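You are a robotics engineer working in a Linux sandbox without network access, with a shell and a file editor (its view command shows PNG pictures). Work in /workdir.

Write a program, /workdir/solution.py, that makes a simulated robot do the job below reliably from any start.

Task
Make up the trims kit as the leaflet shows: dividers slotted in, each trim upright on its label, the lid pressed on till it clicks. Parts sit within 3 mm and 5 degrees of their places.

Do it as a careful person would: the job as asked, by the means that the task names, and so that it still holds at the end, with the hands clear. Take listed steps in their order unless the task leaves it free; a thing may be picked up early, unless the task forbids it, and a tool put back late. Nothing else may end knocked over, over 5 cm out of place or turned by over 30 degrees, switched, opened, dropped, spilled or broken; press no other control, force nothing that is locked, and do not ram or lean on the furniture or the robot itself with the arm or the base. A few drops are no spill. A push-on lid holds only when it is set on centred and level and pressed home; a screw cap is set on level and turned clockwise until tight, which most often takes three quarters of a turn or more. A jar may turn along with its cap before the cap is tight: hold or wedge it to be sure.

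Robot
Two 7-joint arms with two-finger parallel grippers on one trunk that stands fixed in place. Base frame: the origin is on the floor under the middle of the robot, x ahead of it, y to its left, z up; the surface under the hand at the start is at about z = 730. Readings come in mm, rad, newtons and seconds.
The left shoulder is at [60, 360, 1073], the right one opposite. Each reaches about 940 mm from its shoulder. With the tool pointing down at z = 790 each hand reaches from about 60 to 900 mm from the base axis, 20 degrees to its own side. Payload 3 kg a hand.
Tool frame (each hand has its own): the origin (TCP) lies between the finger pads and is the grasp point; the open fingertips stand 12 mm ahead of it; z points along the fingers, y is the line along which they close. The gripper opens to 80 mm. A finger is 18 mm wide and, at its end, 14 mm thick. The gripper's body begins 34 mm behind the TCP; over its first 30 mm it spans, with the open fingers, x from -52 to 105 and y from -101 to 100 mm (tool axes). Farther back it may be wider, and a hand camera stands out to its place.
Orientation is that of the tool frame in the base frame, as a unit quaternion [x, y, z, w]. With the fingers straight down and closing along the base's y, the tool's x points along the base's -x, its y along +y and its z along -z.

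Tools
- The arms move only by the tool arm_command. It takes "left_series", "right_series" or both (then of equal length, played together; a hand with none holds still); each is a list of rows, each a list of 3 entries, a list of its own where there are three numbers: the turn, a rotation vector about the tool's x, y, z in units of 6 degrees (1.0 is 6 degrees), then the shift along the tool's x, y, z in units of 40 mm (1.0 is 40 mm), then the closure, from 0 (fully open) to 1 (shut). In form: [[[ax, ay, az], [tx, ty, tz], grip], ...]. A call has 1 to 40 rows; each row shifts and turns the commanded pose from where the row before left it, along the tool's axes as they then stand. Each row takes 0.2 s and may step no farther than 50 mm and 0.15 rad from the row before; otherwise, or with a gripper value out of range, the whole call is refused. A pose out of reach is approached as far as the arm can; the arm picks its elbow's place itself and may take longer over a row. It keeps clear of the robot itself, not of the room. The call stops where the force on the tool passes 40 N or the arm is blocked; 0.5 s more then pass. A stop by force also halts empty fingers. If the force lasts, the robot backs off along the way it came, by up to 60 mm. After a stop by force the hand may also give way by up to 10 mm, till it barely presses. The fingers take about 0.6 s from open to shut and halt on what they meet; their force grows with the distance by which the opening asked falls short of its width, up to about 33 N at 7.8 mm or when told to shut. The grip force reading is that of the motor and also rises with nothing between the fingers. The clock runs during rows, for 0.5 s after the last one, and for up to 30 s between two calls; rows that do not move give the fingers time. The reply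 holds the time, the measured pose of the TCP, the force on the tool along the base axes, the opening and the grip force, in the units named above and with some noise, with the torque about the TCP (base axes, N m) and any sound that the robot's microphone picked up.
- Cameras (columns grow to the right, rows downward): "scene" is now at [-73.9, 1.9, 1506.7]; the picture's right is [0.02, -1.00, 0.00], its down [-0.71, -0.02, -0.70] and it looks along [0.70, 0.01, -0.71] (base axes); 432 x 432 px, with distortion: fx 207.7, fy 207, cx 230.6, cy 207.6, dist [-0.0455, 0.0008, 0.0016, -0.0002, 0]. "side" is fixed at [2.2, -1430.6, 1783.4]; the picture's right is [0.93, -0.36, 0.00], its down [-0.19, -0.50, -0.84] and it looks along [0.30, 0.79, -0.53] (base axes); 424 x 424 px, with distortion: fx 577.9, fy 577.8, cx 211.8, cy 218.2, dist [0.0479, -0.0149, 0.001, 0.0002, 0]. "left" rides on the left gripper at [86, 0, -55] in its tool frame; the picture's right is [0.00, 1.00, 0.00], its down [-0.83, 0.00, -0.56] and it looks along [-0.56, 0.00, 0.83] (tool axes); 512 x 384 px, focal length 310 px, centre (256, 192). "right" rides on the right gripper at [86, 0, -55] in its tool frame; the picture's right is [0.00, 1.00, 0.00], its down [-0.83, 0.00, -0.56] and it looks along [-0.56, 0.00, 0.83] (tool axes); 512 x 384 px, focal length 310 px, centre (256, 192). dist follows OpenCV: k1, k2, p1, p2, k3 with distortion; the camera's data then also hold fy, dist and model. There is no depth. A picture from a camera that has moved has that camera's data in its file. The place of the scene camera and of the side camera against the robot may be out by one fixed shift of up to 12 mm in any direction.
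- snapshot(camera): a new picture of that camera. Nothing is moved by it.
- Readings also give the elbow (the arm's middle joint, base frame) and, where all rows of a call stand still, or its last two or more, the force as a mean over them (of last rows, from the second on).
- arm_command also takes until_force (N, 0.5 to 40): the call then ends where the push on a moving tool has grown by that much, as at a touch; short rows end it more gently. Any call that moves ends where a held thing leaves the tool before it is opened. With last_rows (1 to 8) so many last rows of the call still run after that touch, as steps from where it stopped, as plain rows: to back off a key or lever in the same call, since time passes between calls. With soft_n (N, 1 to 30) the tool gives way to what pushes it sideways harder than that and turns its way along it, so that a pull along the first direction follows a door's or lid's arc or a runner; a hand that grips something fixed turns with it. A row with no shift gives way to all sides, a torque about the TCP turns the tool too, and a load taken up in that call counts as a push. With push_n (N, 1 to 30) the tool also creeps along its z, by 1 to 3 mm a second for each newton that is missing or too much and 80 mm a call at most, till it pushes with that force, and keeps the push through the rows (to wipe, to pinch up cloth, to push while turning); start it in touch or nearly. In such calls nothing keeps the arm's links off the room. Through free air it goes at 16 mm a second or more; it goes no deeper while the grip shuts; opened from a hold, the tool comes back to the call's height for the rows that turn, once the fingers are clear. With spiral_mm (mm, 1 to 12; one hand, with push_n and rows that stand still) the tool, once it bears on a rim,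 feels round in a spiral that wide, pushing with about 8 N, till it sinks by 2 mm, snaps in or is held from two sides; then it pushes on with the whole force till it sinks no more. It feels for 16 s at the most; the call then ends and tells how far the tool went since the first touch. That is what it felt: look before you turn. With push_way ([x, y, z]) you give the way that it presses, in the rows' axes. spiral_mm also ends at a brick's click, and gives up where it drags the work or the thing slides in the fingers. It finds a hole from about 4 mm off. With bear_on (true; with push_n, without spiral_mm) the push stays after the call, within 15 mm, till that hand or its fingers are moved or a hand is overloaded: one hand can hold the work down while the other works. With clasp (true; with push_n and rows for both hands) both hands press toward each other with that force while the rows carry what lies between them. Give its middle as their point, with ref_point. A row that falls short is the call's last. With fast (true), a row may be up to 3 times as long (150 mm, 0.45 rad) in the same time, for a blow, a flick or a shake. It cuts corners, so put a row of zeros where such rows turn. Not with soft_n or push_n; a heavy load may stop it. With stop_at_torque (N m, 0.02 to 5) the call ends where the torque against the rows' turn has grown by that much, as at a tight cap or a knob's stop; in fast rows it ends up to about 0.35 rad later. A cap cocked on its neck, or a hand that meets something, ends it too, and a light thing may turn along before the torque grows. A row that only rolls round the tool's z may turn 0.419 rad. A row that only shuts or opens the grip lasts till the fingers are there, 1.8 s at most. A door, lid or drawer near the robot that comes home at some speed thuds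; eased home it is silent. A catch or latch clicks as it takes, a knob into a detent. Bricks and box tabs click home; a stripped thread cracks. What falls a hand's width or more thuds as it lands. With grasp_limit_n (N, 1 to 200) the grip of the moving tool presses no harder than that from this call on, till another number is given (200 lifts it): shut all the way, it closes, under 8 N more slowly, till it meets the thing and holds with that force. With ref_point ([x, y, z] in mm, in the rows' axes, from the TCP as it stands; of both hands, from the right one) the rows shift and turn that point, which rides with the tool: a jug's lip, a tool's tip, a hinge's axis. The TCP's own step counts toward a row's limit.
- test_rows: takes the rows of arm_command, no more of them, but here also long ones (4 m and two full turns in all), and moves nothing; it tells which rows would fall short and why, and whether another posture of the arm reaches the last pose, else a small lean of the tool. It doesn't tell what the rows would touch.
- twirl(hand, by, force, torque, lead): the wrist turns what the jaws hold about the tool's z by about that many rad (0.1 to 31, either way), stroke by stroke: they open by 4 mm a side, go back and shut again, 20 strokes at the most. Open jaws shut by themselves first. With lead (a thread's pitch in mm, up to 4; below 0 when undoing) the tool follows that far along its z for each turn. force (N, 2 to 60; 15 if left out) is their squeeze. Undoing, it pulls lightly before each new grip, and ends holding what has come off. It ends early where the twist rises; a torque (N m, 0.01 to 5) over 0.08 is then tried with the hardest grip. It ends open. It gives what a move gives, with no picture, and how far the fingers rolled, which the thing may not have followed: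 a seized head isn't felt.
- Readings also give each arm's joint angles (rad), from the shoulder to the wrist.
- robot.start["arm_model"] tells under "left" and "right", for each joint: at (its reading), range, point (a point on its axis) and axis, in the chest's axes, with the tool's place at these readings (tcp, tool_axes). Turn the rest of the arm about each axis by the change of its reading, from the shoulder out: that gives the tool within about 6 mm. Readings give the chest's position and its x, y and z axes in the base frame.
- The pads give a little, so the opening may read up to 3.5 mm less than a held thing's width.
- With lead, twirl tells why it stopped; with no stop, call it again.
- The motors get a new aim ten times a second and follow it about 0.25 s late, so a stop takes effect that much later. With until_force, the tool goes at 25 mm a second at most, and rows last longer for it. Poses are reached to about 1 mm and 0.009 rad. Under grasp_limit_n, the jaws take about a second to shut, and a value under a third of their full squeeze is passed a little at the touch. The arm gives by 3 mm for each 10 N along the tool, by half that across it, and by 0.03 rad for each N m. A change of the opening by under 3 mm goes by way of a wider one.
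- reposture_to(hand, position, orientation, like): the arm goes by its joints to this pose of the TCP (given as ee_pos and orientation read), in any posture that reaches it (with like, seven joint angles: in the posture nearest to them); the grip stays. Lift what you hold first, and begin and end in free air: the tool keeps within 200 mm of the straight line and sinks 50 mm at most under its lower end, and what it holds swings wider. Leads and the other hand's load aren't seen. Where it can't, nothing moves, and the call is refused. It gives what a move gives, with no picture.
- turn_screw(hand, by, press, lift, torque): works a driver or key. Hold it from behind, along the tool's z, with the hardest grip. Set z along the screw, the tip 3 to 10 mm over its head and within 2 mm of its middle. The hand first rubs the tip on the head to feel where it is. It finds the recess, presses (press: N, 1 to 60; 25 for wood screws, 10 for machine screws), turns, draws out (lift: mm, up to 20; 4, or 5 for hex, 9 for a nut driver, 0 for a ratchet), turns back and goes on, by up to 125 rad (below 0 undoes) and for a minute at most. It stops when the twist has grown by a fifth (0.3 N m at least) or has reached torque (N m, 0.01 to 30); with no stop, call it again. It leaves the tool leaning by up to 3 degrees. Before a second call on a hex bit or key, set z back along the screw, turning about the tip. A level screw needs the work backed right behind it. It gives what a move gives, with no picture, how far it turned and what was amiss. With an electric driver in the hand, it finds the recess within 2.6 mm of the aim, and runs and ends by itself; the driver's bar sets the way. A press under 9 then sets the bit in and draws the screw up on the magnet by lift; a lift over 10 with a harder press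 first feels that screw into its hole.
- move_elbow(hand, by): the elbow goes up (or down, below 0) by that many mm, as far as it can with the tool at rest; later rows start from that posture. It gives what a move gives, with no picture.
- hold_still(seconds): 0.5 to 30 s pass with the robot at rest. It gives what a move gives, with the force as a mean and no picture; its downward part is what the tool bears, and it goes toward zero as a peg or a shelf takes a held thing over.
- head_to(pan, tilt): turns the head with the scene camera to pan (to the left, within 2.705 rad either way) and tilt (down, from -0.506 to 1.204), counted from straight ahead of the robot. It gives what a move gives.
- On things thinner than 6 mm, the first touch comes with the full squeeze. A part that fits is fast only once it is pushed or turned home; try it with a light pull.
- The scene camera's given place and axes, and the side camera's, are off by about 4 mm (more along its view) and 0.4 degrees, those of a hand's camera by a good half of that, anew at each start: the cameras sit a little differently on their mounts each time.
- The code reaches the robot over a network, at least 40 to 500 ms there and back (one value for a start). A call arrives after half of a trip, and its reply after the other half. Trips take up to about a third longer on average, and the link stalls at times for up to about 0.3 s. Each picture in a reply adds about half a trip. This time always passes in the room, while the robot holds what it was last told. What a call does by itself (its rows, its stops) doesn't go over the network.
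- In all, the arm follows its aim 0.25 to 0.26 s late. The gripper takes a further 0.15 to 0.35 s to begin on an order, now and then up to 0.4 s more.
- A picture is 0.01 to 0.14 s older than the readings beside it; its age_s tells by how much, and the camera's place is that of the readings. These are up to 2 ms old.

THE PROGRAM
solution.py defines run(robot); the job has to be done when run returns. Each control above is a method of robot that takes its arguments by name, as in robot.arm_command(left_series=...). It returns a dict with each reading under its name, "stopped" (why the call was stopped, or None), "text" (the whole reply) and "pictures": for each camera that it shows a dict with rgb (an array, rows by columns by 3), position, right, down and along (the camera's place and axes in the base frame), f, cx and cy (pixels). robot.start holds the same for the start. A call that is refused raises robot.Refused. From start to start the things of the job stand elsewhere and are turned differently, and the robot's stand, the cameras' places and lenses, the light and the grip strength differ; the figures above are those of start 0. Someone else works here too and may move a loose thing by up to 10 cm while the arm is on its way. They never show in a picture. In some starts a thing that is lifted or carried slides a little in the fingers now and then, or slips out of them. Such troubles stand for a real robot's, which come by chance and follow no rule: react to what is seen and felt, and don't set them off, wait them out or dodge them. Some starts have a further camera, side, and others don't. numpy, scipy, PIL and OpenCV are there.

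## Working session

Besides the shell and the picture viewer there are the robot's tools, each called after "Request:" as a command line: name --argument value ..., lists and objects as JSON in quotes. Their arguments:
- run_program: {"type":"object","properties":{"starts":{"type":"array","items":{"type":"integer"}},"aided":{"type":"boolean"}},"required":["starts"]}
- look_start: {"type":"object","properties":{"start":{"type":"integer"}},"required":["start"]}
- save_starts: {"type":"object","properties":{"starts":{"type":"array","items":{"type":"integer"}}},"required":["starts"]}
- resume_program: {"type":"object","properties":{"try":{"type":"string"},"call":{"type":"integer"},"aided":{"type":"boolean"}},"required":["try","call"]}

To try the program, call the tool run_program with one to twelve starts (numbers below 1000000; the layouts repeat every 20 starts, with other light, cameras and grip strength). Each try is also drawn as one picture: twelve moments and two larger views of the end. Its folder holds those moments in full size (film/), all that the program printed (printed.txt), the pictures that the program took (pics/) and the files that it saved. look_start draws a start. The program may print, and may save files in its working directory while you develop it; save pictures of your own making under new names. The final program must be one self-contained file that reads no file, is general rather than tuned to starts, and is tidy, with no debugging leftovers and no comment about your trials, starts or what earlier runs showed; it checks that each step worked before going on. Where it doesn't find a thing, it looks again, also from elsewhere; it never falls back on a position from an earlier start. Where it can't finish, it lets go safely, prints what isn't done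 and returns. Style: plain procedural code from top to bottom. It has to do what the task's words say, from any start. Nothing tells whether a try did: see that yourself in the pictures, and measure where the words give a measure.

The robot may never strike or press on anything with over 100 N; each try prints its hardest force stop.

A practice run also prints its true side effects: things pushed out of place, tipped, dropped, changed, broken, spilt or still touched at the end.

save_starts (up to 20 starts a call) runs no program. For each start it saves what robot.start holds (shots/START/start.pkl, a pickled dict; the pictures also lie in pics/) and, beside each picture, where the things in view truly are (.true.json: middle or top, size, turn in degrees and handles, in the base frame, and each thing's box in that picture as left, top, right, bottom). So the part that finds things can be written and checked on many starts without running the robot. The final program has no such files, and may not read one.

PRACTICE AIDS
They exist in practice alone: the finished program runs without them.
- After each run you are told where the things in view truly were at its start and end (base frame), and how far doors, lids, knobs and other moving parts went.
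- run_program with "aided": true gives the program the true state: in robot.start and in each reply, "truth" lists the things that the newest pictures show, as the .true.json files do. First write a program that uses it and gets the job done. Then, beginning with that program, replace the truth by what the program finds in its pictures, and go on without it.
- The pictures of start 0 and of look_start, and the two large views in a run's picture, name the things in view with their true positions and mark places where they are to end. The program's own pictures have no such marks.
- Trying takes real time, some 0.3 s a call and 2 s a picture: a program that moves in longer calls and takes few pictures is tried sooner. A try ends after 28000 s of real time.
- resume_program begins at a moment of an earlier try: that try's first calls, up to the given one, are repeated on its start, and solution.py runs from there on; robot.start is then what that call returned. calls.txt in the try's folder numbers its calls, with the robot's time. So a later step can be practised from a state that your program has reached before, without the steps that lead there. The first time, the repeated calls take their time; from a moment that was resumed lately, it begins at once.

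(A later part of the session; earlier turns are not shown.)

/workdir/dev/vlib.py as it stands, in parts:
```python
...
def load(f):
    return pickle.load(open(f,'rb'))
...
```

Request:
run_program --starts '[200,201,202,203,204,205,206,207,208,209]'

```text
start 200: the program ran to its end; ended at 581 s after 355 calls; force stops 0; side effects: none; picture: runs/050_start200/film.png
truly, at the start (base frame, mm): trims case middle [682.0, 22.0, 756.0], turned -103.0 degrees; long divider middle [558.0, -305.0, 758.0], turned -90.0 degrees; short divider middle [591.0, -245.0, 758.0], turned -90.0 degrees; short divider middle [621.0, -365.0, 758.0], turned -90.0 degrees; short divider middle [651.0, -245.0, 758.0], turned -90.0 degrees; small white spool middle [693.0, 528.0, 749.0], turned -12.0 degrees; small red spool middle [424.0, 357.0, 749.0], turned 51.0 degrees; small blue spool middle [527.0, 153.0, 749.0], turned -123.0 degrees; needle tube middle [796.0, 424.0, 757.0], turned -8.0 degrees; elastic roll middle [588.0, 302.0, 753.0], turned 144.0 degrees; size label roll middle [611.0, 240.0, 753.0], turned -127.0 degrees; orange button pot middle [457.0, 44.0, 748.0], turned -124.0 degrees; press stud tin middle [465.0, 183.0, 744.0], turned -36.0 degrees; trims case lid middle [751.0, -305.0, 752.0], turned -90.0 degrees; small pink spool middle [578.0, 359.0, 757.0], turned -90.0 degrees; purple button pot middle [653.0, 427.0, 756.0], turned -90.0 degrees
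truly, at the end (base frame, mm): trims case middle [677.0, 20.0, 756.0], turned -103.0 degrees; long divider middle [677.0, 21.0, 756.0], turned -103.0 degrees; short divider middle [690.0, 80.0, 756.0], turned -12.0 degrees; short divider middle [677.0, 20.0, 756.0], turned -12.0 degrees; short divider middle [664.0, -39.0, 756.0], turned -13.0 degrees; small white spool middle [729.0, 104.0, 755.0], turned -45.0 degrees; small red spool middle [716.0, 43.0, 755.0], turned 33.0 degrees; small blue spool middle [702.0, -17.0, 755.0], turned -110.0 degrees; needle tube middle [689.0, -76.0, 755.0], turned -41.0 degrees; elastic roll middle [664.0, 117.0, 751.0], turned 140.0 degrees; size label roll middle [651.0, 58.0, 751.0], turned -131.0 degrees; orange button pot middle [637.0, -3.0, 754.0], turned -113.0 degrees; press stud tin middle [624.0, -62.0, 750.0], turned -39.0 degrees; trims case lid middle [677.0, 20.0, 789.0], turned -103.0 degrees; small pink spool middle [578.0, 359.0, 757.0], turned -90.0 degrees; purple button pot middle [653.0, 427.0, 756.0], turned -90.0 degrees
The kit is made up and the lid has clicked on.

start 201: the program ran to its end; ended at 1776 s after 1087 calls; force stops 0; side effects: trims elastic on the floor; picture: runs/050_start201/film.png
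truly, at the start (base frame, mm): trims case middle [678.0, -40.0, 756.0], turned -90.0 degrees; long divider middle [608.0, -355.0, 758.0], turned -90.0 degrees; short divider middle [641.0, -295.0, 758.0], turned -90.0 degrees; short divider middle [671.0, -415.0, 758.0], turned -90.0 degrees; short divider middle [701.0, -295.0, 758.0], turned -90.0 degrees; small white spool middle [477.0, -11.0, 749.0], turned 143.0 degrees; small red spool middle [900.0, 219.0, 744.0], turned 96.0 degrees; small blue spool middle [455.0, 289.0, 749.0], turned -62.0 degrees; needle tube middle [813.0, -42.0, 749.0], turned 152.0 degrees; elastic roll middle [729.0, 438.0, 745.0], turned -57.0 degrees; size label roll middle [793.0, 96.0, 745.0], turned 112.0 degrees; orange button pot middle [690.0, 195.0, 756.0], turned 93.0 degrees; press stud tin middle [548.0, -106.0, 744.0], turned 76.0 degrees; trims case lid middle [801.0, -355.0, 752.0], turned -90.0 degrees; small pink spool middle [609.0, 284.0, 757.0], turned -87.0 degrees; purple button pot middle [681.0, 355.0, 756.0], turned -87.0 degrees
truly, at the end (base frame, mm): trims case middle [665.0, 18.0, 756.0], turned -99.0 degrees; long divider middle [666.0, 18.0, 756.0], turned -99.0 degrees; short divider middle [675.0, 79.0, 756.0], turned -9.0 degrees; short divider middle [666.0, 18.0, 756.0], turned -9.0 degrees; short divider middle [656.0, -42.0, 756.0], turned -9.0 degrees; small white spool middle [714.0, 104.0, 755.0], turned 159.0 degrees; small red spool middle [704.0, 44.0, 755.0], turned 135.0 degrees; small blue spool middle [694.0, -17.0, 755.0], turned -111.0 degrees; needle tube middle [686.0, -77.0, 755.0], turned 88.0 degrees; elastic roll middle [756.0, 738.0, 15.0], turned -41.0 degrees;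 size label roll middle [637.0, 54.0, 751.0], turned 139.0 degrees; orange button pot middle [628.0, -6.0, 754.0], turned 65.0 degrees; press stud tin middle [617.0, -67.0, 750.0], turned 73.0 degrees; trims case lid middle [801.0, -355.0, 752.0], turned -90.0 degrees; small pink spool middle [633.0, 510.0, 757.0], turned -97.0 degrees; blue jersey middle [491.0, -840.0, 752.0]
the case has got out of reach; trying again
there is no free way to slide the case; trying again
the elastic roll is nowhere to be seen; trying again
the elastic roll is nowhere to be seen; trying again
the elastic roll is nowhere to be seen; trying again
the elastic roll is nowhere to be seen; trying again
the elastic roll is nowhere to be seen; trying again
the elastic roll is nowhere to be seen; trying again
the elastic roll is nowhere to be seen; trying again
the elastic roll is nowhere to be seen; trying again
the elastic roll is nowhere to be seen; trying again
the elastic roll is nowhere to be seen; trying again
the elastic roll is nowhere to be seen; trying again
the elastic roll is nowhere to be seen; trying again
Not done: the elastic roll is not in place; the lid is not in place

start 202: the program ran to its end; ended at 802 s after 482 calls; force stops 0; side effects: none; picture: runs/050_start202/film.png
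truly, at the start (base frame, mm): trims case middle [693.0, -205.0, 756.0], turned 22.0 degrees; long divider middle [608.0, -505.0, 758.0], turned -90.0 degrees; short divider middle [641.0, -445.0, 758.0], turned -90.0 degrees; short divider middle [671.0, -565.0, 758.0], turned -90.0 degrees; short divider middle [701.0, -445.0, 758.0], turned -90.0 degrees; small white spool middle [824.0, 95.0, 757.0], turned -92.0 degrees; small red spool middle [568.0, -51.0, 749.0], turned 7.0 degrees; small blue spool middle [866.0, 171.0, 757.0], turned -63.0 degrees; needle tube middle [557.0, 31.0, 741.0], turned -91.0 degrees; elastic roll middle [472.0, 51.0, 745.0], turned 22.0 degrees; size label roll middle [782.0, -4.0, 753.0], turned -179.0 degrees; orange button pot middle [760.0, 190.0, 756.0], turned 170.0 degrees; press stud tin middle [508.0, -115.0, 744.0], turned 104.0 degrees; trims case lid middle [879.0, -567.0, 752.0], turned -6.0 degrees; small pink spool middle [628.0, 159.0, 757.0], turned -90.0 degrees; trims kit parts board middle [733.0, 125.0, 734.0], turned -90.0 degrees
truly, at the end (base frame, mm): trims case middle [688.0, -201.0, 756.0], turned 23.0 degrees; long divider middle [688.0, -201.0, 756.0], turned -157.0 degrees; short divider middle [631.0, -225.0, 756.0], turned -67.0 degrees; short divider middle [688.0, -201.0, 756.0], turned -67.0 degrees; short divider middle [744.0, -178.0, 756.0], turned -67.0 degrees; small white spool middle [591.0, -206.0, 755.0], turned -134.0 degrees; small red spool middle [647.0, -182.0, 755.0], turned -6.0 degrees; small blue spool middle [703.0, -159.0, 755.0], turned -44.0 degrees; needle tube middle [760.0, -135.0, 755.0], turned 171.0 degrees; elastic roll middle [615.0, -268.0, 751.0], turned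 -7.0 degrees; size label roll middle [672.0, -245.0, 751.0], turned 123.0 degrees; orange button pot middle [729.0, -220.0, 754.0], turned 112.0 degrees; press stud tin middle [785.0, -197.0, 750.0], turned 106.0 degrees; trims case lid middle [688.0, -201.0, 789.0], turned 23.0 degrees; trims kit parts board middle [733.0, -505.0, 740.0], turned -90.0 degrees
The kit is made up and the lid has clicked on.

start 203: the program ran to its end; ended at 770 s after 490 calls; force stops 0; side effects: none; picture: runs/050_start203/film.png
truly, at the start (base frame, mm): trims case middle [711.0, -88.0, 756.0], turned -174.0 degrees; long divider middle [608.0, -355.0, 758.0], turned -90.0 degrees; short divider middle [641.0, -295.0, 758.0], turned -90.0 degrees; short divider middle [671.0, -415.0, 758.0], turned -90.0 degrees; short divider middle [701.0, -295.0, 758.0], turned -90.0 degrees; small white spool middle [821.0, 293.0, 757.0], turned -7.0 degrees; small red spool middle [440.0, 339.0, 749.0], turned -109.0 degrees; small blue spool middle [804.0, 77.0, 749.0], turned -90.0 degrees; needle tube middle [768.0, 182.0, 757.0], turned 168.0 degrees; elastic roll middle [897.0, 250.0, 745.0], turned -47.0 degrees; size label roll middle [618.0, 461.0, 745.0], turned 63.0 degrees; orange button pot middle [495.0, 172.0, 748.0], turned -166.0 degrees; press stud tin middle [563.0, 94.0, 744.0], turned 115.0 degrees; trims case lid middle [801.0, -355.0, 752.0], turned -90.0 degrees; small pink spool middle [628.0, 309.0, 757.0], turned -90.0 degrees; trims kit parts board middle [733.0, -355.0, 740.0], turned -90.0 degrees
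truly, at the end (base frame, mm): trims case middle [680.0, -113.0, 756.0], turned -174.0 degrees; long divider middle [679.0, -113.0, 756.0], turned -174.0 degrees; short divider middle [740.0, -106.0, 756.0], turned -84.0 degrees; short divider middle [679.0, -113.0, 756.0], turned -84.0 degrees; short divider middle [618.0, -120.0, 756.0], turned -84.0 degrees; small white spool middle [774.0, -136.0, 755.0], turned -53.0 degrees; small red spool middle [714.0, -142.0, 755.0], turned -153.0 degrees; small blue spool middle [652.0, -151.0, 755.0], turned -63.0 degrees; needle tube middle [592.0, -157.0, 755.0], turned 93.0 degrees; elastic roll middle [767.0, -69.0, 751.0], turned -87.0 degrees; size label roll middle [706.0, -76.0, 751.0], turned 60.0 degrees; orange button pot middle [646.0, -83.0, 754.0], turned -142.0 degrees; press stud tin middle [584.0, -90.0, 750.0], turned 85.0 degrees; trims case lid middle [680.0, -113.0, 789.0], turned -173.0 degrees; small pink spool middle [628.0, 309.0, 757.0], turned -90.0 degrees; purple button pot middle [703.0, 377.0, 756.0], turned -90.0 degrees
the orange button pot slipped out of the fingers; trying again
The kit is made up and the lid has clicked on.

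start 204: the program ran to its end; ended at 650 s after 413 calls; force stops 0; side effects: none; picture: runs/050_start204/film.png
truly, at the start (base frame, mm): trims case middle [481.0, -253.0, 756.0], turned 4.0 degrees; long divider middle [558.0, -505.0, 758.0], turned -90.0 degrees; short divider middle [591.0, -445.0, 758.0], turned -90.0 degrees; short divider middle [621.0, -565.0, 758.0], turned -90.0 degrees; short divider middle [651.0, -445.0, 758.0], turned -90.0 degrees; small white spool middle [746.0, 14.0, 757.0], turned -90.0 degrees; small red spool middle [788.0, 18.0, 757.0], turned -179.0 degrees; small blue spool middle [725.0, 188.0, 757.0], turned -105.0 degrees; needle tube middle [653.0, 46.0, 757.0], turned -11.0 degrees; elastic roll middle [493.0, -108.0, 745.0], turned 132.0 degrees; size label roll middle [464.0, 33.0, 745.0], turned -121.0 degrees; orange button pot middle [481.0, 165.0, 748.0], turned 110.0 degrees; press stud tin middle [507.0, 300.0, 744.0], turned 132.0 degrees; trims case lid middle [751.0, -505.0, 752.0], turned -90.0 degrees; small pink spool middle [578.0, 159.0, 757.0], turned -90.0 degrees; purple button pot middle [653.0, 227.0, 756.0], turned -90.0 degrees
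truly, at the end (base frame, mm): trims case middle [478.0, -259.0, 756.0], turned 3.0 degrees; long divider middle [479.0, -259.0, 756.0], turned -177.0 degrees; short divider middle [418.0, -262.0, 756.0], turned -87.0 degrees; short divider middle [478.0, -259.0, 756.0], turned -87.0 degrees; short divider middle [539.0, -256.0, 756.0], turned -87.0 degrees; small white spool middle [385.0, -232.0, 755.0], turned -152.0 degrees; small red spool middle [447.0, -229.0, 755.0], turned 164.0 degrees; small blue spool middle [507.0, -224.0, 755.0], turned 178.0 degrees; needle tube middle [568.0, -220.0, 755.0], turned -58.0 degrees; elastic roll middle [389.0, -299.0, 751.0], turned 100.0 degrees; size label roll middle [449.0, -295.0, 751.0], turned -169.0 degrees; orange button pot middle [511.0, -292.0, 754.0], turned 65.0 degrees; press stud tin middle [571.0, -289.0, 750.0], turned 70.0 degrees; trims case lid middle [478.0, -259.0, 789.0], turned -177.0 degrees; trims kit parts board middle [683.0, -505.0, 740.0], turned -90.0 degrees; purple button pot middle [653.0, 227.0, 756.0], turned -90.0 degrees
the fingers did not close on the orange button pot; trying again
The kit is made up and the lid has clicked on.

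start 205: the program ran to its end; ended at 883 s after 457 calls; force stops 0; side effects: none; picture: runs/050_start205/film.png
truly, at the start (base frame, mm): trims case middle [727.0, -210.0, 756.0], turned -90.0 degrees; long divider middle [658.0, -505.0, 758.0], turned -90.0 degrees; short divider middle [691.0, -445.0, 758.0], turned -90.0 degrees; short divider middle [721.0, -565.0, 758.0], turned -90.0 degrees; short divider middle [751.0, -445.0, 758.0], turned -90.0 degrees; small white spool middle [869.0, -146.0, 749.0], turned -54.0 degrees; small red spool middle [491.0, 48.0, 749.0], turned 89.0 degrees; small blue spool middle [800.0, 106.0, 757.0], turned -8.0 degrees; needle tube middle [615.0, -217.0, 749.0], turned 122.0 degrees; elastic roll middle [850.0, -210.0, 745.0], turned -42.0 degrees; size label roll middle [587.0, 185.0, 745.0], turned 82.0 degrees; orange button pot middle [661.0, -24.0, 752.0], turned -26.0 degrees; press stud tin middle [675.0, 334.0, 744.0], turned -87.0 degrees; trims case lid middle [851.0, -505.0, 752.0], turned -90.0 degrees; trims kit parts board middle [783.0, -505.0, 740.0], turned -90.0 degrees; small pink spool middle [678.0, 159.0, 757.0], turned -90.0 degrees
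truly, at the end (base frame, mm): trims case middle [720.0, -212.0, 756.0], turned -90.0 degrees; long divider middle [721.0, -212.0, 756.0], turned -90.0 degrees; short divider middle [721.0, -151.0, 756.0], turned 180.0 degrees; short divider middle [720.0, -212.0, 756.0], turned 180.0 degrees; short divider middle [720.0, -273.0, 756.0], turned -180.0 degrees; small white spool middle [754.0, -120.0, 755.0], turned -95.0 degrees; small red spool middle [754.0, -181.0, 755.0], turned 65.0 degrees; small blue spool middle [752.0, -243.0, 755.0], turned -19.0 degrees; needle tube middle [754.0, -303.0, 755.0], turned 156.0 degrees; elastic roll middle [686.0, -120.0, 751.0], turned -82.0 degrees; size label roll middle [686.0, -180.0, 751.0], turned 42.0 degrees; orange button pot middle [686.0, -243.0, 754.0], turned -13.0 degrees; press stud tin middle [687.0, -303.0, 750.0], turned -127.0 degrees; trims case lid middle [720.0, -212.0, 789.0], turned -90.0 degrees; trims kit parts board middle [783.0, -505.0, 740.0], turned -90.0 degrees
the fingers did not close on the press stud tin; trying again
The kit is made up and the lid has clicked on.

start 206: the program ran to its end; ended at 682 s after 384 calls; force stops 0; side effects: none; picture: runs/050_start206/film.png
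truly, at the start (base frame, mm): trims case middle [428.0, -88.0, 756.0], turned -10.0 degrees; long divider middle [558.0, -405.0, 758.0], turned -90.0 degrees; short divider middle [591.0, -345.0, 758.0], turned -90.0 degrees; short divider middle [621.0, -465.0, 758.0], turned -90.0 degrees; short divider middle [651.0, -345.0, 758.0], turned -90.0 degrees; small white spool middle [450.0, 228.0, 749.0], turned 79.0 degrees; small red spool middle [601.0, 422.0, 749.0], turned 109.0 degrees; small blue spool middle [421.0, 124.0, 749.0], turned 103.0 degrees; needle tube middle [481.0, 33.0, 749.0], turned 2.0 degrees; elastic roll middle [526.0, 285.0, 750.0], turned -20.0 degrees; size label roll middle [821.0, 195.0, 753.0], turned -67.0 degrees; orange button pot middle [733.0, 375.0, 752.0], turned 86.0 degrees; press stud tin middle [764.0, 104.0, 752.0], turned 135.0 degrees; trims case lid middle [817.0, -437.0, 752.0], turned -20.0 degrees; small pink spool middle [578.0, 259.0, 757.0], turned -90.0 degrees; trims kit parts board middle [683.0, -405.0, 740.0], turned -90.0 degrees
truly, at the end (base frame, mm): trims case middle [425.0, -92.0, 756.0], turned -11.0 degrees; long divider middle [425.0, -91.0, 756.0], turned -11.0 degrees; short divider middle [365.0, -80.0, 756.0], turned -101.0 degrees; short divider middle [425.0, -92.0, 756.0], turned -101.0 degrees; short divider middle [485.0, -103.0, 756.0], turned -101.0 degrees; small white spool middle [343.0, -40.0, 755.0], turned 87.0 degrees; small red spool middle [401.0, -52.0, 755.0], turned 87.0 degrees; small blue spool middle [462.0, -64.0, 755.0], turned 42.0 degrees; needle tube middle [521.0, -75.0, 755.0], turned -59.0 degrees; elastic roll middle [328.0, -107.0, 751.0], turned 10.0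 degrees; size label roll middle [388.0, -120.0, 751.0], turned -159.0 degrees; orange button pot middle [449.0, -132.0, 754.0], turned 123.0 degrees; press stud tin middle [508.0, -141.0, 750.0], turned 145.0 degrees; trims case lid middle [425.0, -92.0, 789.0], turned -11.0 degrees; purple button pot middle [653.0, 327.0, 756.0], turned -90.0 degrees; trims kit parts board middle [684.0, -405.0, 740.0], turned -90.0 degrees
The kit is made up and the lid has clicked on.

start 207: the program ran to its end; ended at 625 s after 390 calls; force stops 0; side effects: none; picture: runs/050_start207/film.png
truly, at the start (base frame, mm): trims case middle [643.0, -93.0, 756.0], turned -82.0 degrees; long divider middle [558.0, -405.0, 758.0], turned -90.0 degrees; short divider middle [591.0, -345.0, 758.0], turned -90.0 degrees; short divider middle [621.0, -465.0, 758.0], turned -90.0 degrees; short divider middle [651.0, -345.0, 758.0], turned -90.0 degrees; small white spool middle [564.0, 47.0, 744.0], turned 7.0 degrees; small red spool middle [489.0, 393.0, 749.0], turned -19.0 degrees; small blue spool middle [741.0, 134.0, 757.0], turned -171.0 degrees; needle tube middle [501.0, -95.0, 749.0], turned -67.0 degrees; elastic roll middle [552.0, 182.0, 753.0], turned 102.0 degrees; size label roll middle [444.0, -194.0, 745.0], turned 40.0 degrees; orange button pot middle [431.0, 125.0, 748.0], turned 1.0 degrees; press stud tin middle [623.0, 258.0, 752.0], turned -94.0 degrees; trims case lid middle [751.0, -405.0, 752.0], turned -90.0 degrees; small pink spool middle [578.0, 259.0, 757.0], turned -90.0 degrees; purple button pot middle [653.0, 327.0, 756.0], turned -90.0 degrees
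truly, at the end (base frame, mm): trims case middle [638.0, -96.0, 756.0], turned -83.0 degrees; long divider middle [638.0, -96.0, 756.0], turned -83.0 degrees; short divider middle [631.0, -36.0, 756.0], turned -173.0 degrees; short divider middle [638.0, -97.0, 756.0], turned 7.0 degrees; short divider middle [645.0, -157.0, 756.0], turned -173.0 degrees; small white spool middle [660.0, 0.0, 755.0], turned 137.0 degrees; small red spool middle [668.0, -62.0, 755.0], turned -18.0 degrees; small blue spool middle [675.0, -123.0, 755.0], turned -145.0 degrees; needle tube middle [683.0, -183.0, 755.0], turned -85.0 degrees; elastic roll middle [594.0, -9.0, 751.0], turned 54.0 degrees; size label roll middle [601.0, -71.0, 751.0], turned 22.0 degrees; orange button pot middle [608.0, -131.0, 754.0], turned -47.0 degrees; press stud tin middle [616.0, -191.0, 750.0], turned -152.0 degrees; trims case lid middle [638.0, -96.0, 789.0], turned -83.0 degrees; trims kit parts board middle [683.0, -405.0, 740.0], turned -90.0 degrees; purple button pot middle [653.0, 327.0, 756.0], turned -90.0 degrees
The kit is made up and the lid has clicked on.

start 208: the program ran to its end; ended at 666 s after 411 calls; force stops 0; side effects: none; picture: runs/050_start208/film.png
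truly, at the start (base frame, mm): trims case middle [638.0, -134.0, 756.0], turned -94.0 degrees; long divider middle [558.0, -455.0, 758.0], turned -90.0 degrees; short divider middle [591.0, -395.0, 758.0], turned -90.0 degrees; short divider middle [621.0, -515.0, 758.0], turned -90.0 degrees; short divider middle [651.0, -395.0, 758.0], turned -90.0 degrees; small white spool middle [450.0, -36.0, 749.0], turned -66.0 degrees; small red spool middle [548.0, 127.0, 757.0], turned 157.0 degrees; small blue spool middle [749.0, 116.0, 757.0], turned -76.0 degrees; needle tube middle [738.0, 354.0, 749.0], turned -150.0 degrees; elastic roll middle [428.0, 327.0, 745.0], turned 52.0 degrees; size label roll middle [785.0, -196.0, 745.0], turned -34.0 degrees; orange button pot middle [771.0, 178.0, 756.0], turned 65.0 degrees; press stud tin middle [479.0, -127.0, 744.0], turned -55.0 degrees; trims case lid middle [751.0, -455.0, 752.0], turned -90.0 degrees; small pink spool middle [562.0, 205.0, 757.0], turned -90.0 degrees; purple button pot middle [637.0, 273.0, 756.0], turned -90.0 degrees
truly, at the end (base frame, mm): trims case middle [633.0, -136.0, 756.0], turned -94.0 degrees; long divider middle [633.0, -136.0, 756.0], turned -94.0 degrees; short divider middle [638.0, -75.0, 756.0], turned -4.0 degrees; short divider middle [634.0, -137.0, 756.0], turned -4.0 degrees; short divider middle [628.0, -197.0, 756.0], turned 176.0 degrees; small white spool middle [673.0, -47.0, 755.0], turned -94.0 degrees; small red spool middle [668.0, -108.0, 755.0], turned 114.0 degrees; small blue spool middle [663.0, -170.0, 755.0], turned -150.0 degrees; needle tube middle [659.0, -229.0, 755.0], turned 150.0 degrees; elastic roll middle [607.0, -42.0, 751.0], turned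 43.0 degrees; size label roll middle [602.0, -103.0, 751.0], turned -19.0 degrees; orange button pot middle [598.0, -165.0, 754.0], turned 70.0 degrees; press stud tin middle [592.0, -225.0, 750.0], turned -83.0 degrees; trims case lid middle [633.0, -136.0, 789.0], turned -94.0 degrees; trims kit parts board middle [683.0, -455.0, 740.0], turned -90.0 degrees; purple button pot middle [637.0, 273.0, 756.0], turned -90.0 degrees
The kit is made up and the lid has clicked on.

start 209: the program ran to its end; ended at 560 s after 350 calls; force stops 0; side effects: none; picture: runs/050_start209/film.png
truly, at the start (base frame, mm): trims case middle [604.0, 42.0, 756.0], turned 166.0 degrees; long divider middle [608.0, -255.0, 758.0], turned -90.0 degrees; short divider middle [641.0, -195.0, 758.0], turned -90.0 degrees; short divider middle [671.0, -315.0, 758.0], turned -90.0 degrees; short divider middle [701.0, -195.0, 758.0], turned -90.0 degrees; small white spool middle [519.0, 183.0, 749.0], turned -47.0 degrees; small red spool middle [734.0, 176.0, 749.0], turned 164.0 degrees; small blue spool middle [771.0, 247.0, 757.0], turned -146.0 degrees; needle tube middle [828.0, 333.0, 757.0], turned -12.0 degrees; elastic roll middle [674.0, 431.0, 753.0], turned -179.0 degrees; size label roll middle [792.0, 467.0, 753.0], turned 64.0 degrees; orange button pot middle [488.0, 557.0, 748.0], turned 85.0 degrees; press stud tin middle [591.0, 209.0, 744.0], turned -54.0 degrees; trims case lid middle [855.0, -305.0, 750.0], turned 83.0 degrees; trims kit parts board middle [733.0, -255.0, 740.0], turned -90.0 degrees; small pink spool middle [628.0, 409.0, 757.0], turned -90.0 degrees
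truly, at the end (base frame, mm): trims case middle [600.0, 38.0, 756.0], turned 166.0 degrees; long divider middle [600.0, 38.0, 756.0], turned -14.0 degrees; short divider middle [660.0, 24.0, 756.0], turned -104.0 degrees; short divider middle [600.0, 38.0, 756.0], turned -104.0 degrees; short divider middle [541.0, 53.0, 756.0], turned -104.0 degrees; small white spool middle [681.0, -16.0, 755.0], turned -40.0 degrees; small red spool middle [622.0, -2.0, 755.0], turned 171.0 degrees; small blue spool middle [563.0, 12.0, 755.0], turned -140.0 degrees; needle tube middle [504.0, 28.0, 755.0], turned -20.0 degrees; elastic roll middle [697.0, 50.0, 751.0], turned 112.0 degrees; size label roll middle [637.0, 63.0, 751.0], turned 55.0 degrees; orange button pot middle [579.0, 78.0, 754.0], turned 62.0 degrees; press stud tin middle [520.0, 93.0, 750.0], turned -47.0 degrees; trims case lid middle [600.0, 38.0, 789.0], turned 166.0 degrees; small pink spool middle [628.0, 409.0, 757.0], turned -90.0 degrees; blue jersey middle [492.0, -740.0, 752.0]
The kit is made up and the lid has clicked on.
```

View /workdir/runs/050_start201/film.png

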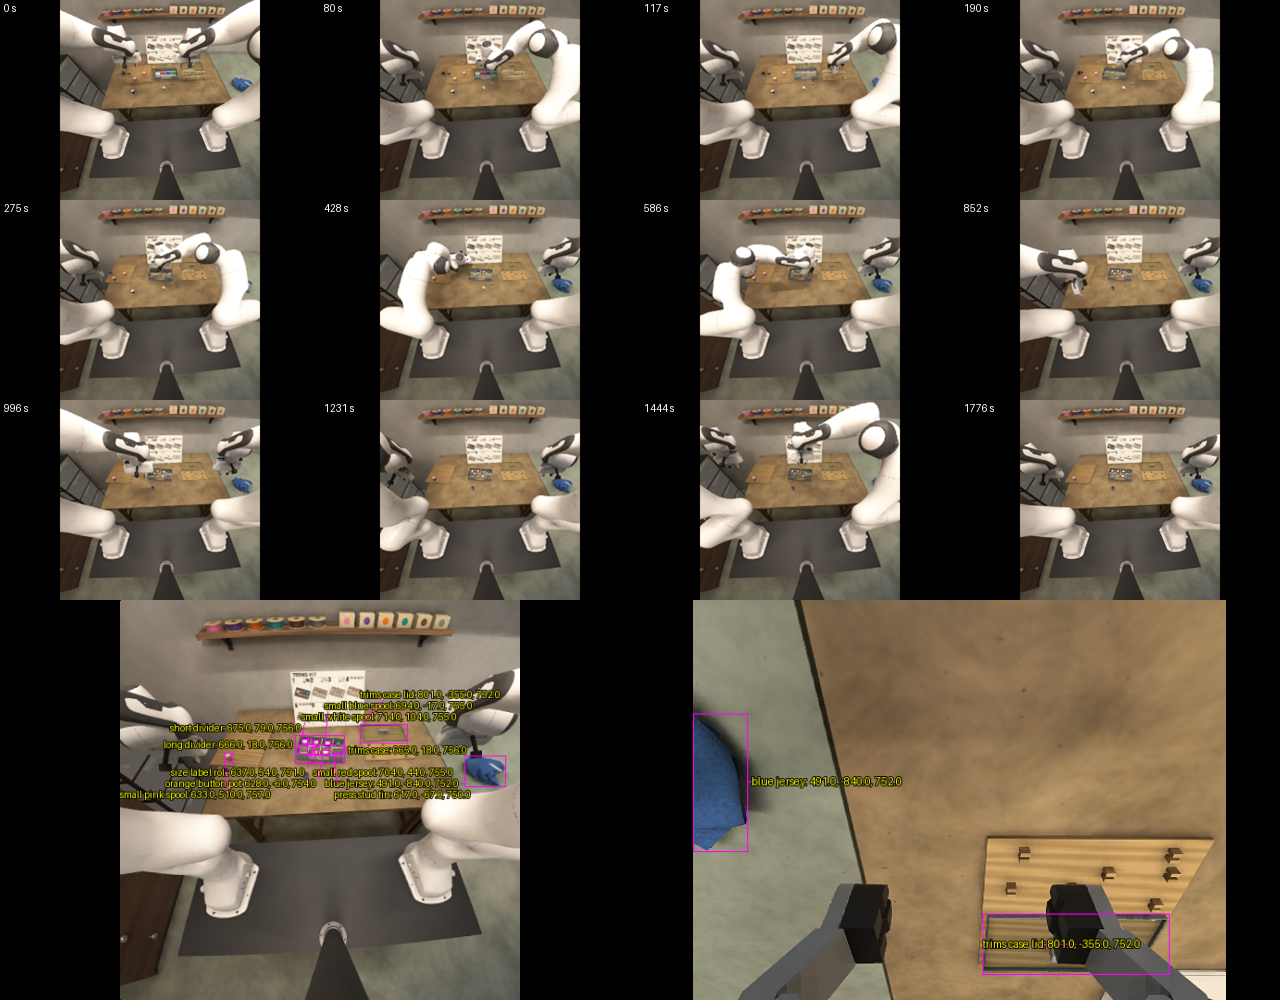

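```bash
cd /workdir; ls runs/050_start201; ls runs/050_start201/pics | wc -l; ls runs/050_start201/pics | grep png | head -70 | tr '\n' ' '; grep -n snapshot runs/050_start201/calls.txt | sed -n 19,40p | awk '{printf "%s ", $2}'
```

```text
calls.txt
film
film.png
pics
printed.txt
solution.py
748
000_left.png 000_right.png 000_scene.png 000_side.png 002_left.png 003_right.png 006_left.png 007_right.png 009_left.png 010_right.png 013_left.png 014_right.png 016_left.png 017_right.png 020_left.png 021_right.png 026_left.png 030_left.png 033_left.png 038_right.png 042_right.png 045_right.png 051_right.png 063_right.png 077_right.png 089_right.png 099_right.png 1001_left.png 1004_left.png 1007_left.png 1010_left.png 1013_left.png 1016_left.png 1019_left.png 1020_right.png 1022_left.png 1023_right.png 1025_left.png 1026_right.png 1028_left.png 1029_right.png 1031_left.png 1032_right.png 1034_left.png 1035_right.png 1039_left.png 1042_left.png 1046_left.png 1049_left.png 1052_left.png 1055_left.png 1058_left.png 1059_right.png 1061_left.png 1062_right.png 1064_left.png 1065_right.png 1067_left.png 1068_right.png 1070_left.png 1071_right.png 1073_left.png 1074_right.png 1078_right.png 1081_right.png 1084_right.png 1087_left.png 1088_right.png 1090_left.png 1091_right.png 86.1 99.4 117.4 131.8 146.8 175.2 189.9 192.7 197.1 211.9 221.2 222.5 245.3 250.3 251.9 266.9 286.6 300.7 319.6 331.5 336.4 352.2 
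```

```bash
cd /workdir; cat > dev/pics.py <<'EOF'
import sys,glob,os,re,json,cv2,numpy as np
run,a,b=sys.argv[1],int(sys.argv[2]),int(sys.argv[3])
T={int(l.split()[0]):l.split()[1] for l in open(f'/workdir/runs/{run}/calls.txt') if l[0].isdigit()}
fs=sorted((int(os.path.basename(f).split('_')[0]),f) for f in glob.glob(f'/workdir/runs/{run}/pics/*.png'))
ims=[]
for n,f in fs:
    if a<=n<=b:
        im=cv2.resize(cv2.imread(f),(340,255),interpolation=cv2.INTER_AREA); j=json.load(open(f[:-3]+'json'))
        cv2.putText(im,'%d t%s %s'%(n,T.get(n),np.round(j['position']).astype(int).tolist()),(3,13),0,0.42,(0,255,255),1); ims.append(im)
while len(ims)%4: ims.append(ims[0]*0)
cv2.imwrite('/workdir/v/m1.png',np.vstack([np.hstack(ims[i:i+4]) for i in range(0,len(ims),4)]))
EOF
python3 dev/pics.py 050_start201 51 162; sed -n 51,162p runs/050_start201/calls.txt | awk '{printf "%s:%s%s ", $1, $2, ($4=="arm_command"?"":substr($4,1,1))}'
```

```text
51:99.4 52:99.4s 53:100.4 54:103.0 55:104.7 56:106.7 57:109.5 58:110.7 59:113.1 60:113.2t 61:116.1 62:117.3 63:117.4s 64:117.6t 65:118.4 66:121.2 67:121.9 68:122.7 69:123.5 70:124.7 71:126.7 72:131.7 73:131.8s 74:133.1 75:135.7 76:137.5 77:139.6 78:140.4 79:143.2 80:144.4 81:146.8 82:146.8s 83:150.8 84:151.7 85:154.7 86:155.5 87:156.3 88:157.1 89:159.5 90:161.0 91:163.6 92:164.4 93:165.2 94:166.0 95:168.5 96:170.2 97:170.3t 98:174.1 99:175.1 100:175.2s 101:175.4t 102:176.2 103:179.0 104:179.8 105:180.7 106:181.4 107:182.6 108:184.6 109:189.8 110:189.9s 111:192.7 112:192.7s 113:193.2t 114:197.0 115:197.1s 116:201.6 117:202.9 118:203.9 119:206.4 120:206.5t 121:210.5 122:211.8 123:211.9s 124:212.4t 125:220.3t 126:221.1 127:221.2s 128:221.6t 129:222.4 130:222.5s 131:223.0t 132:231.8 133:232.9 134:241.5 135:242.5 136:243.5 137:245.3 138:245.3s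 139:245.6t 140:248.6 141:250.3 142:250.3s 143:250.7t 144:251.8 145:251.9s 146:252.1t 147:252.9 148:255.7 149:256.4 150:257.2 151:258.0 152:259.2 153:261.1 154:266.8 155:266.9s 156:268.0 157:270.8 158:272.6 159:274.8 160:277.6 161:279.1 162:281.5 
```

View /workdir/v/m1.png

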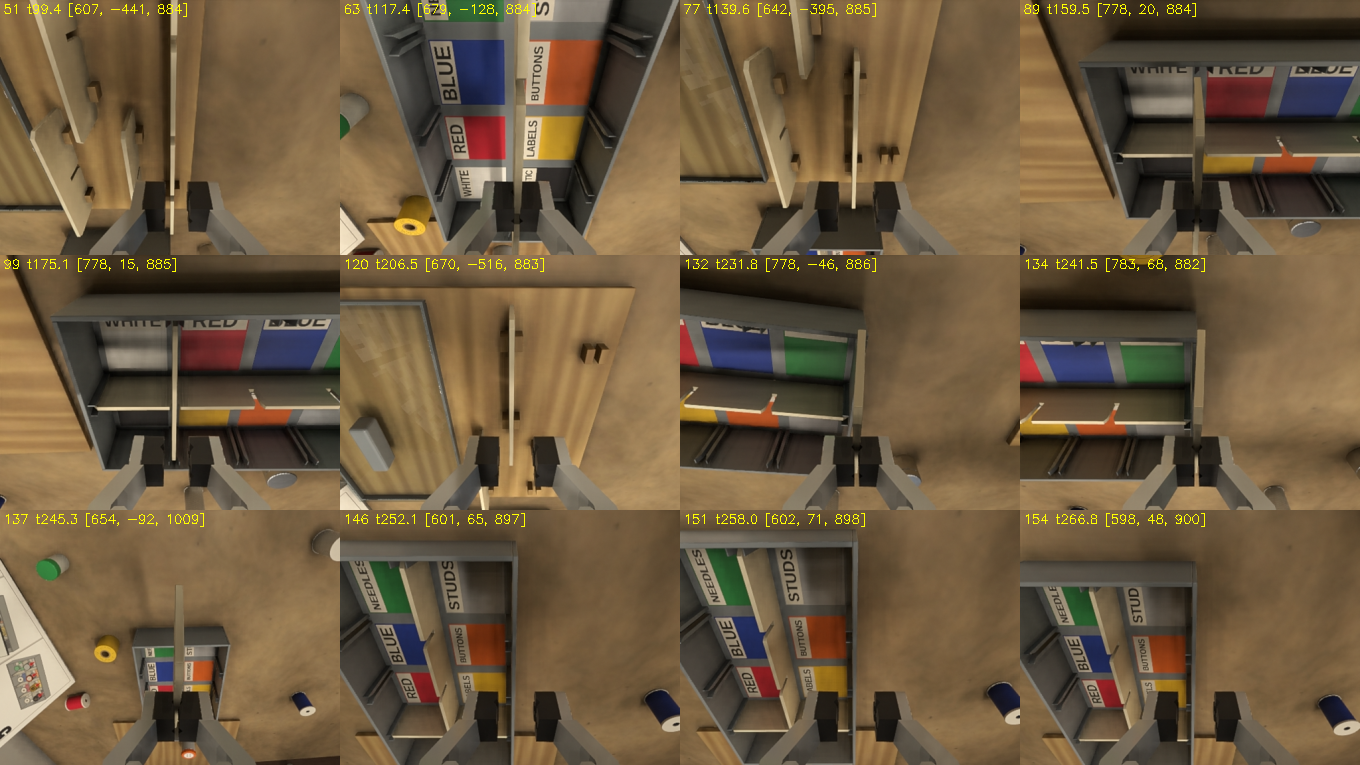

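```bash
cd /workdir; ls; ls -d */ | head -30; wc -l src/*
```

```text
__pycache__
backup
build.sh
dev
mont.py
pics
runs
shots
solution.py
src
start0
tools_list.py
v
__pycache__/
backup/
dev/
pics/
runs/
shots/
src/
start0/
v/
   167 src/1_motion.py
   182 src/2_vision.py
   385 src/3_models.py
   379 src/4_room.py
   211 src/5_handling.py
   568 src/6_job.py
    96 src/z_dev.py
  1988 total
```

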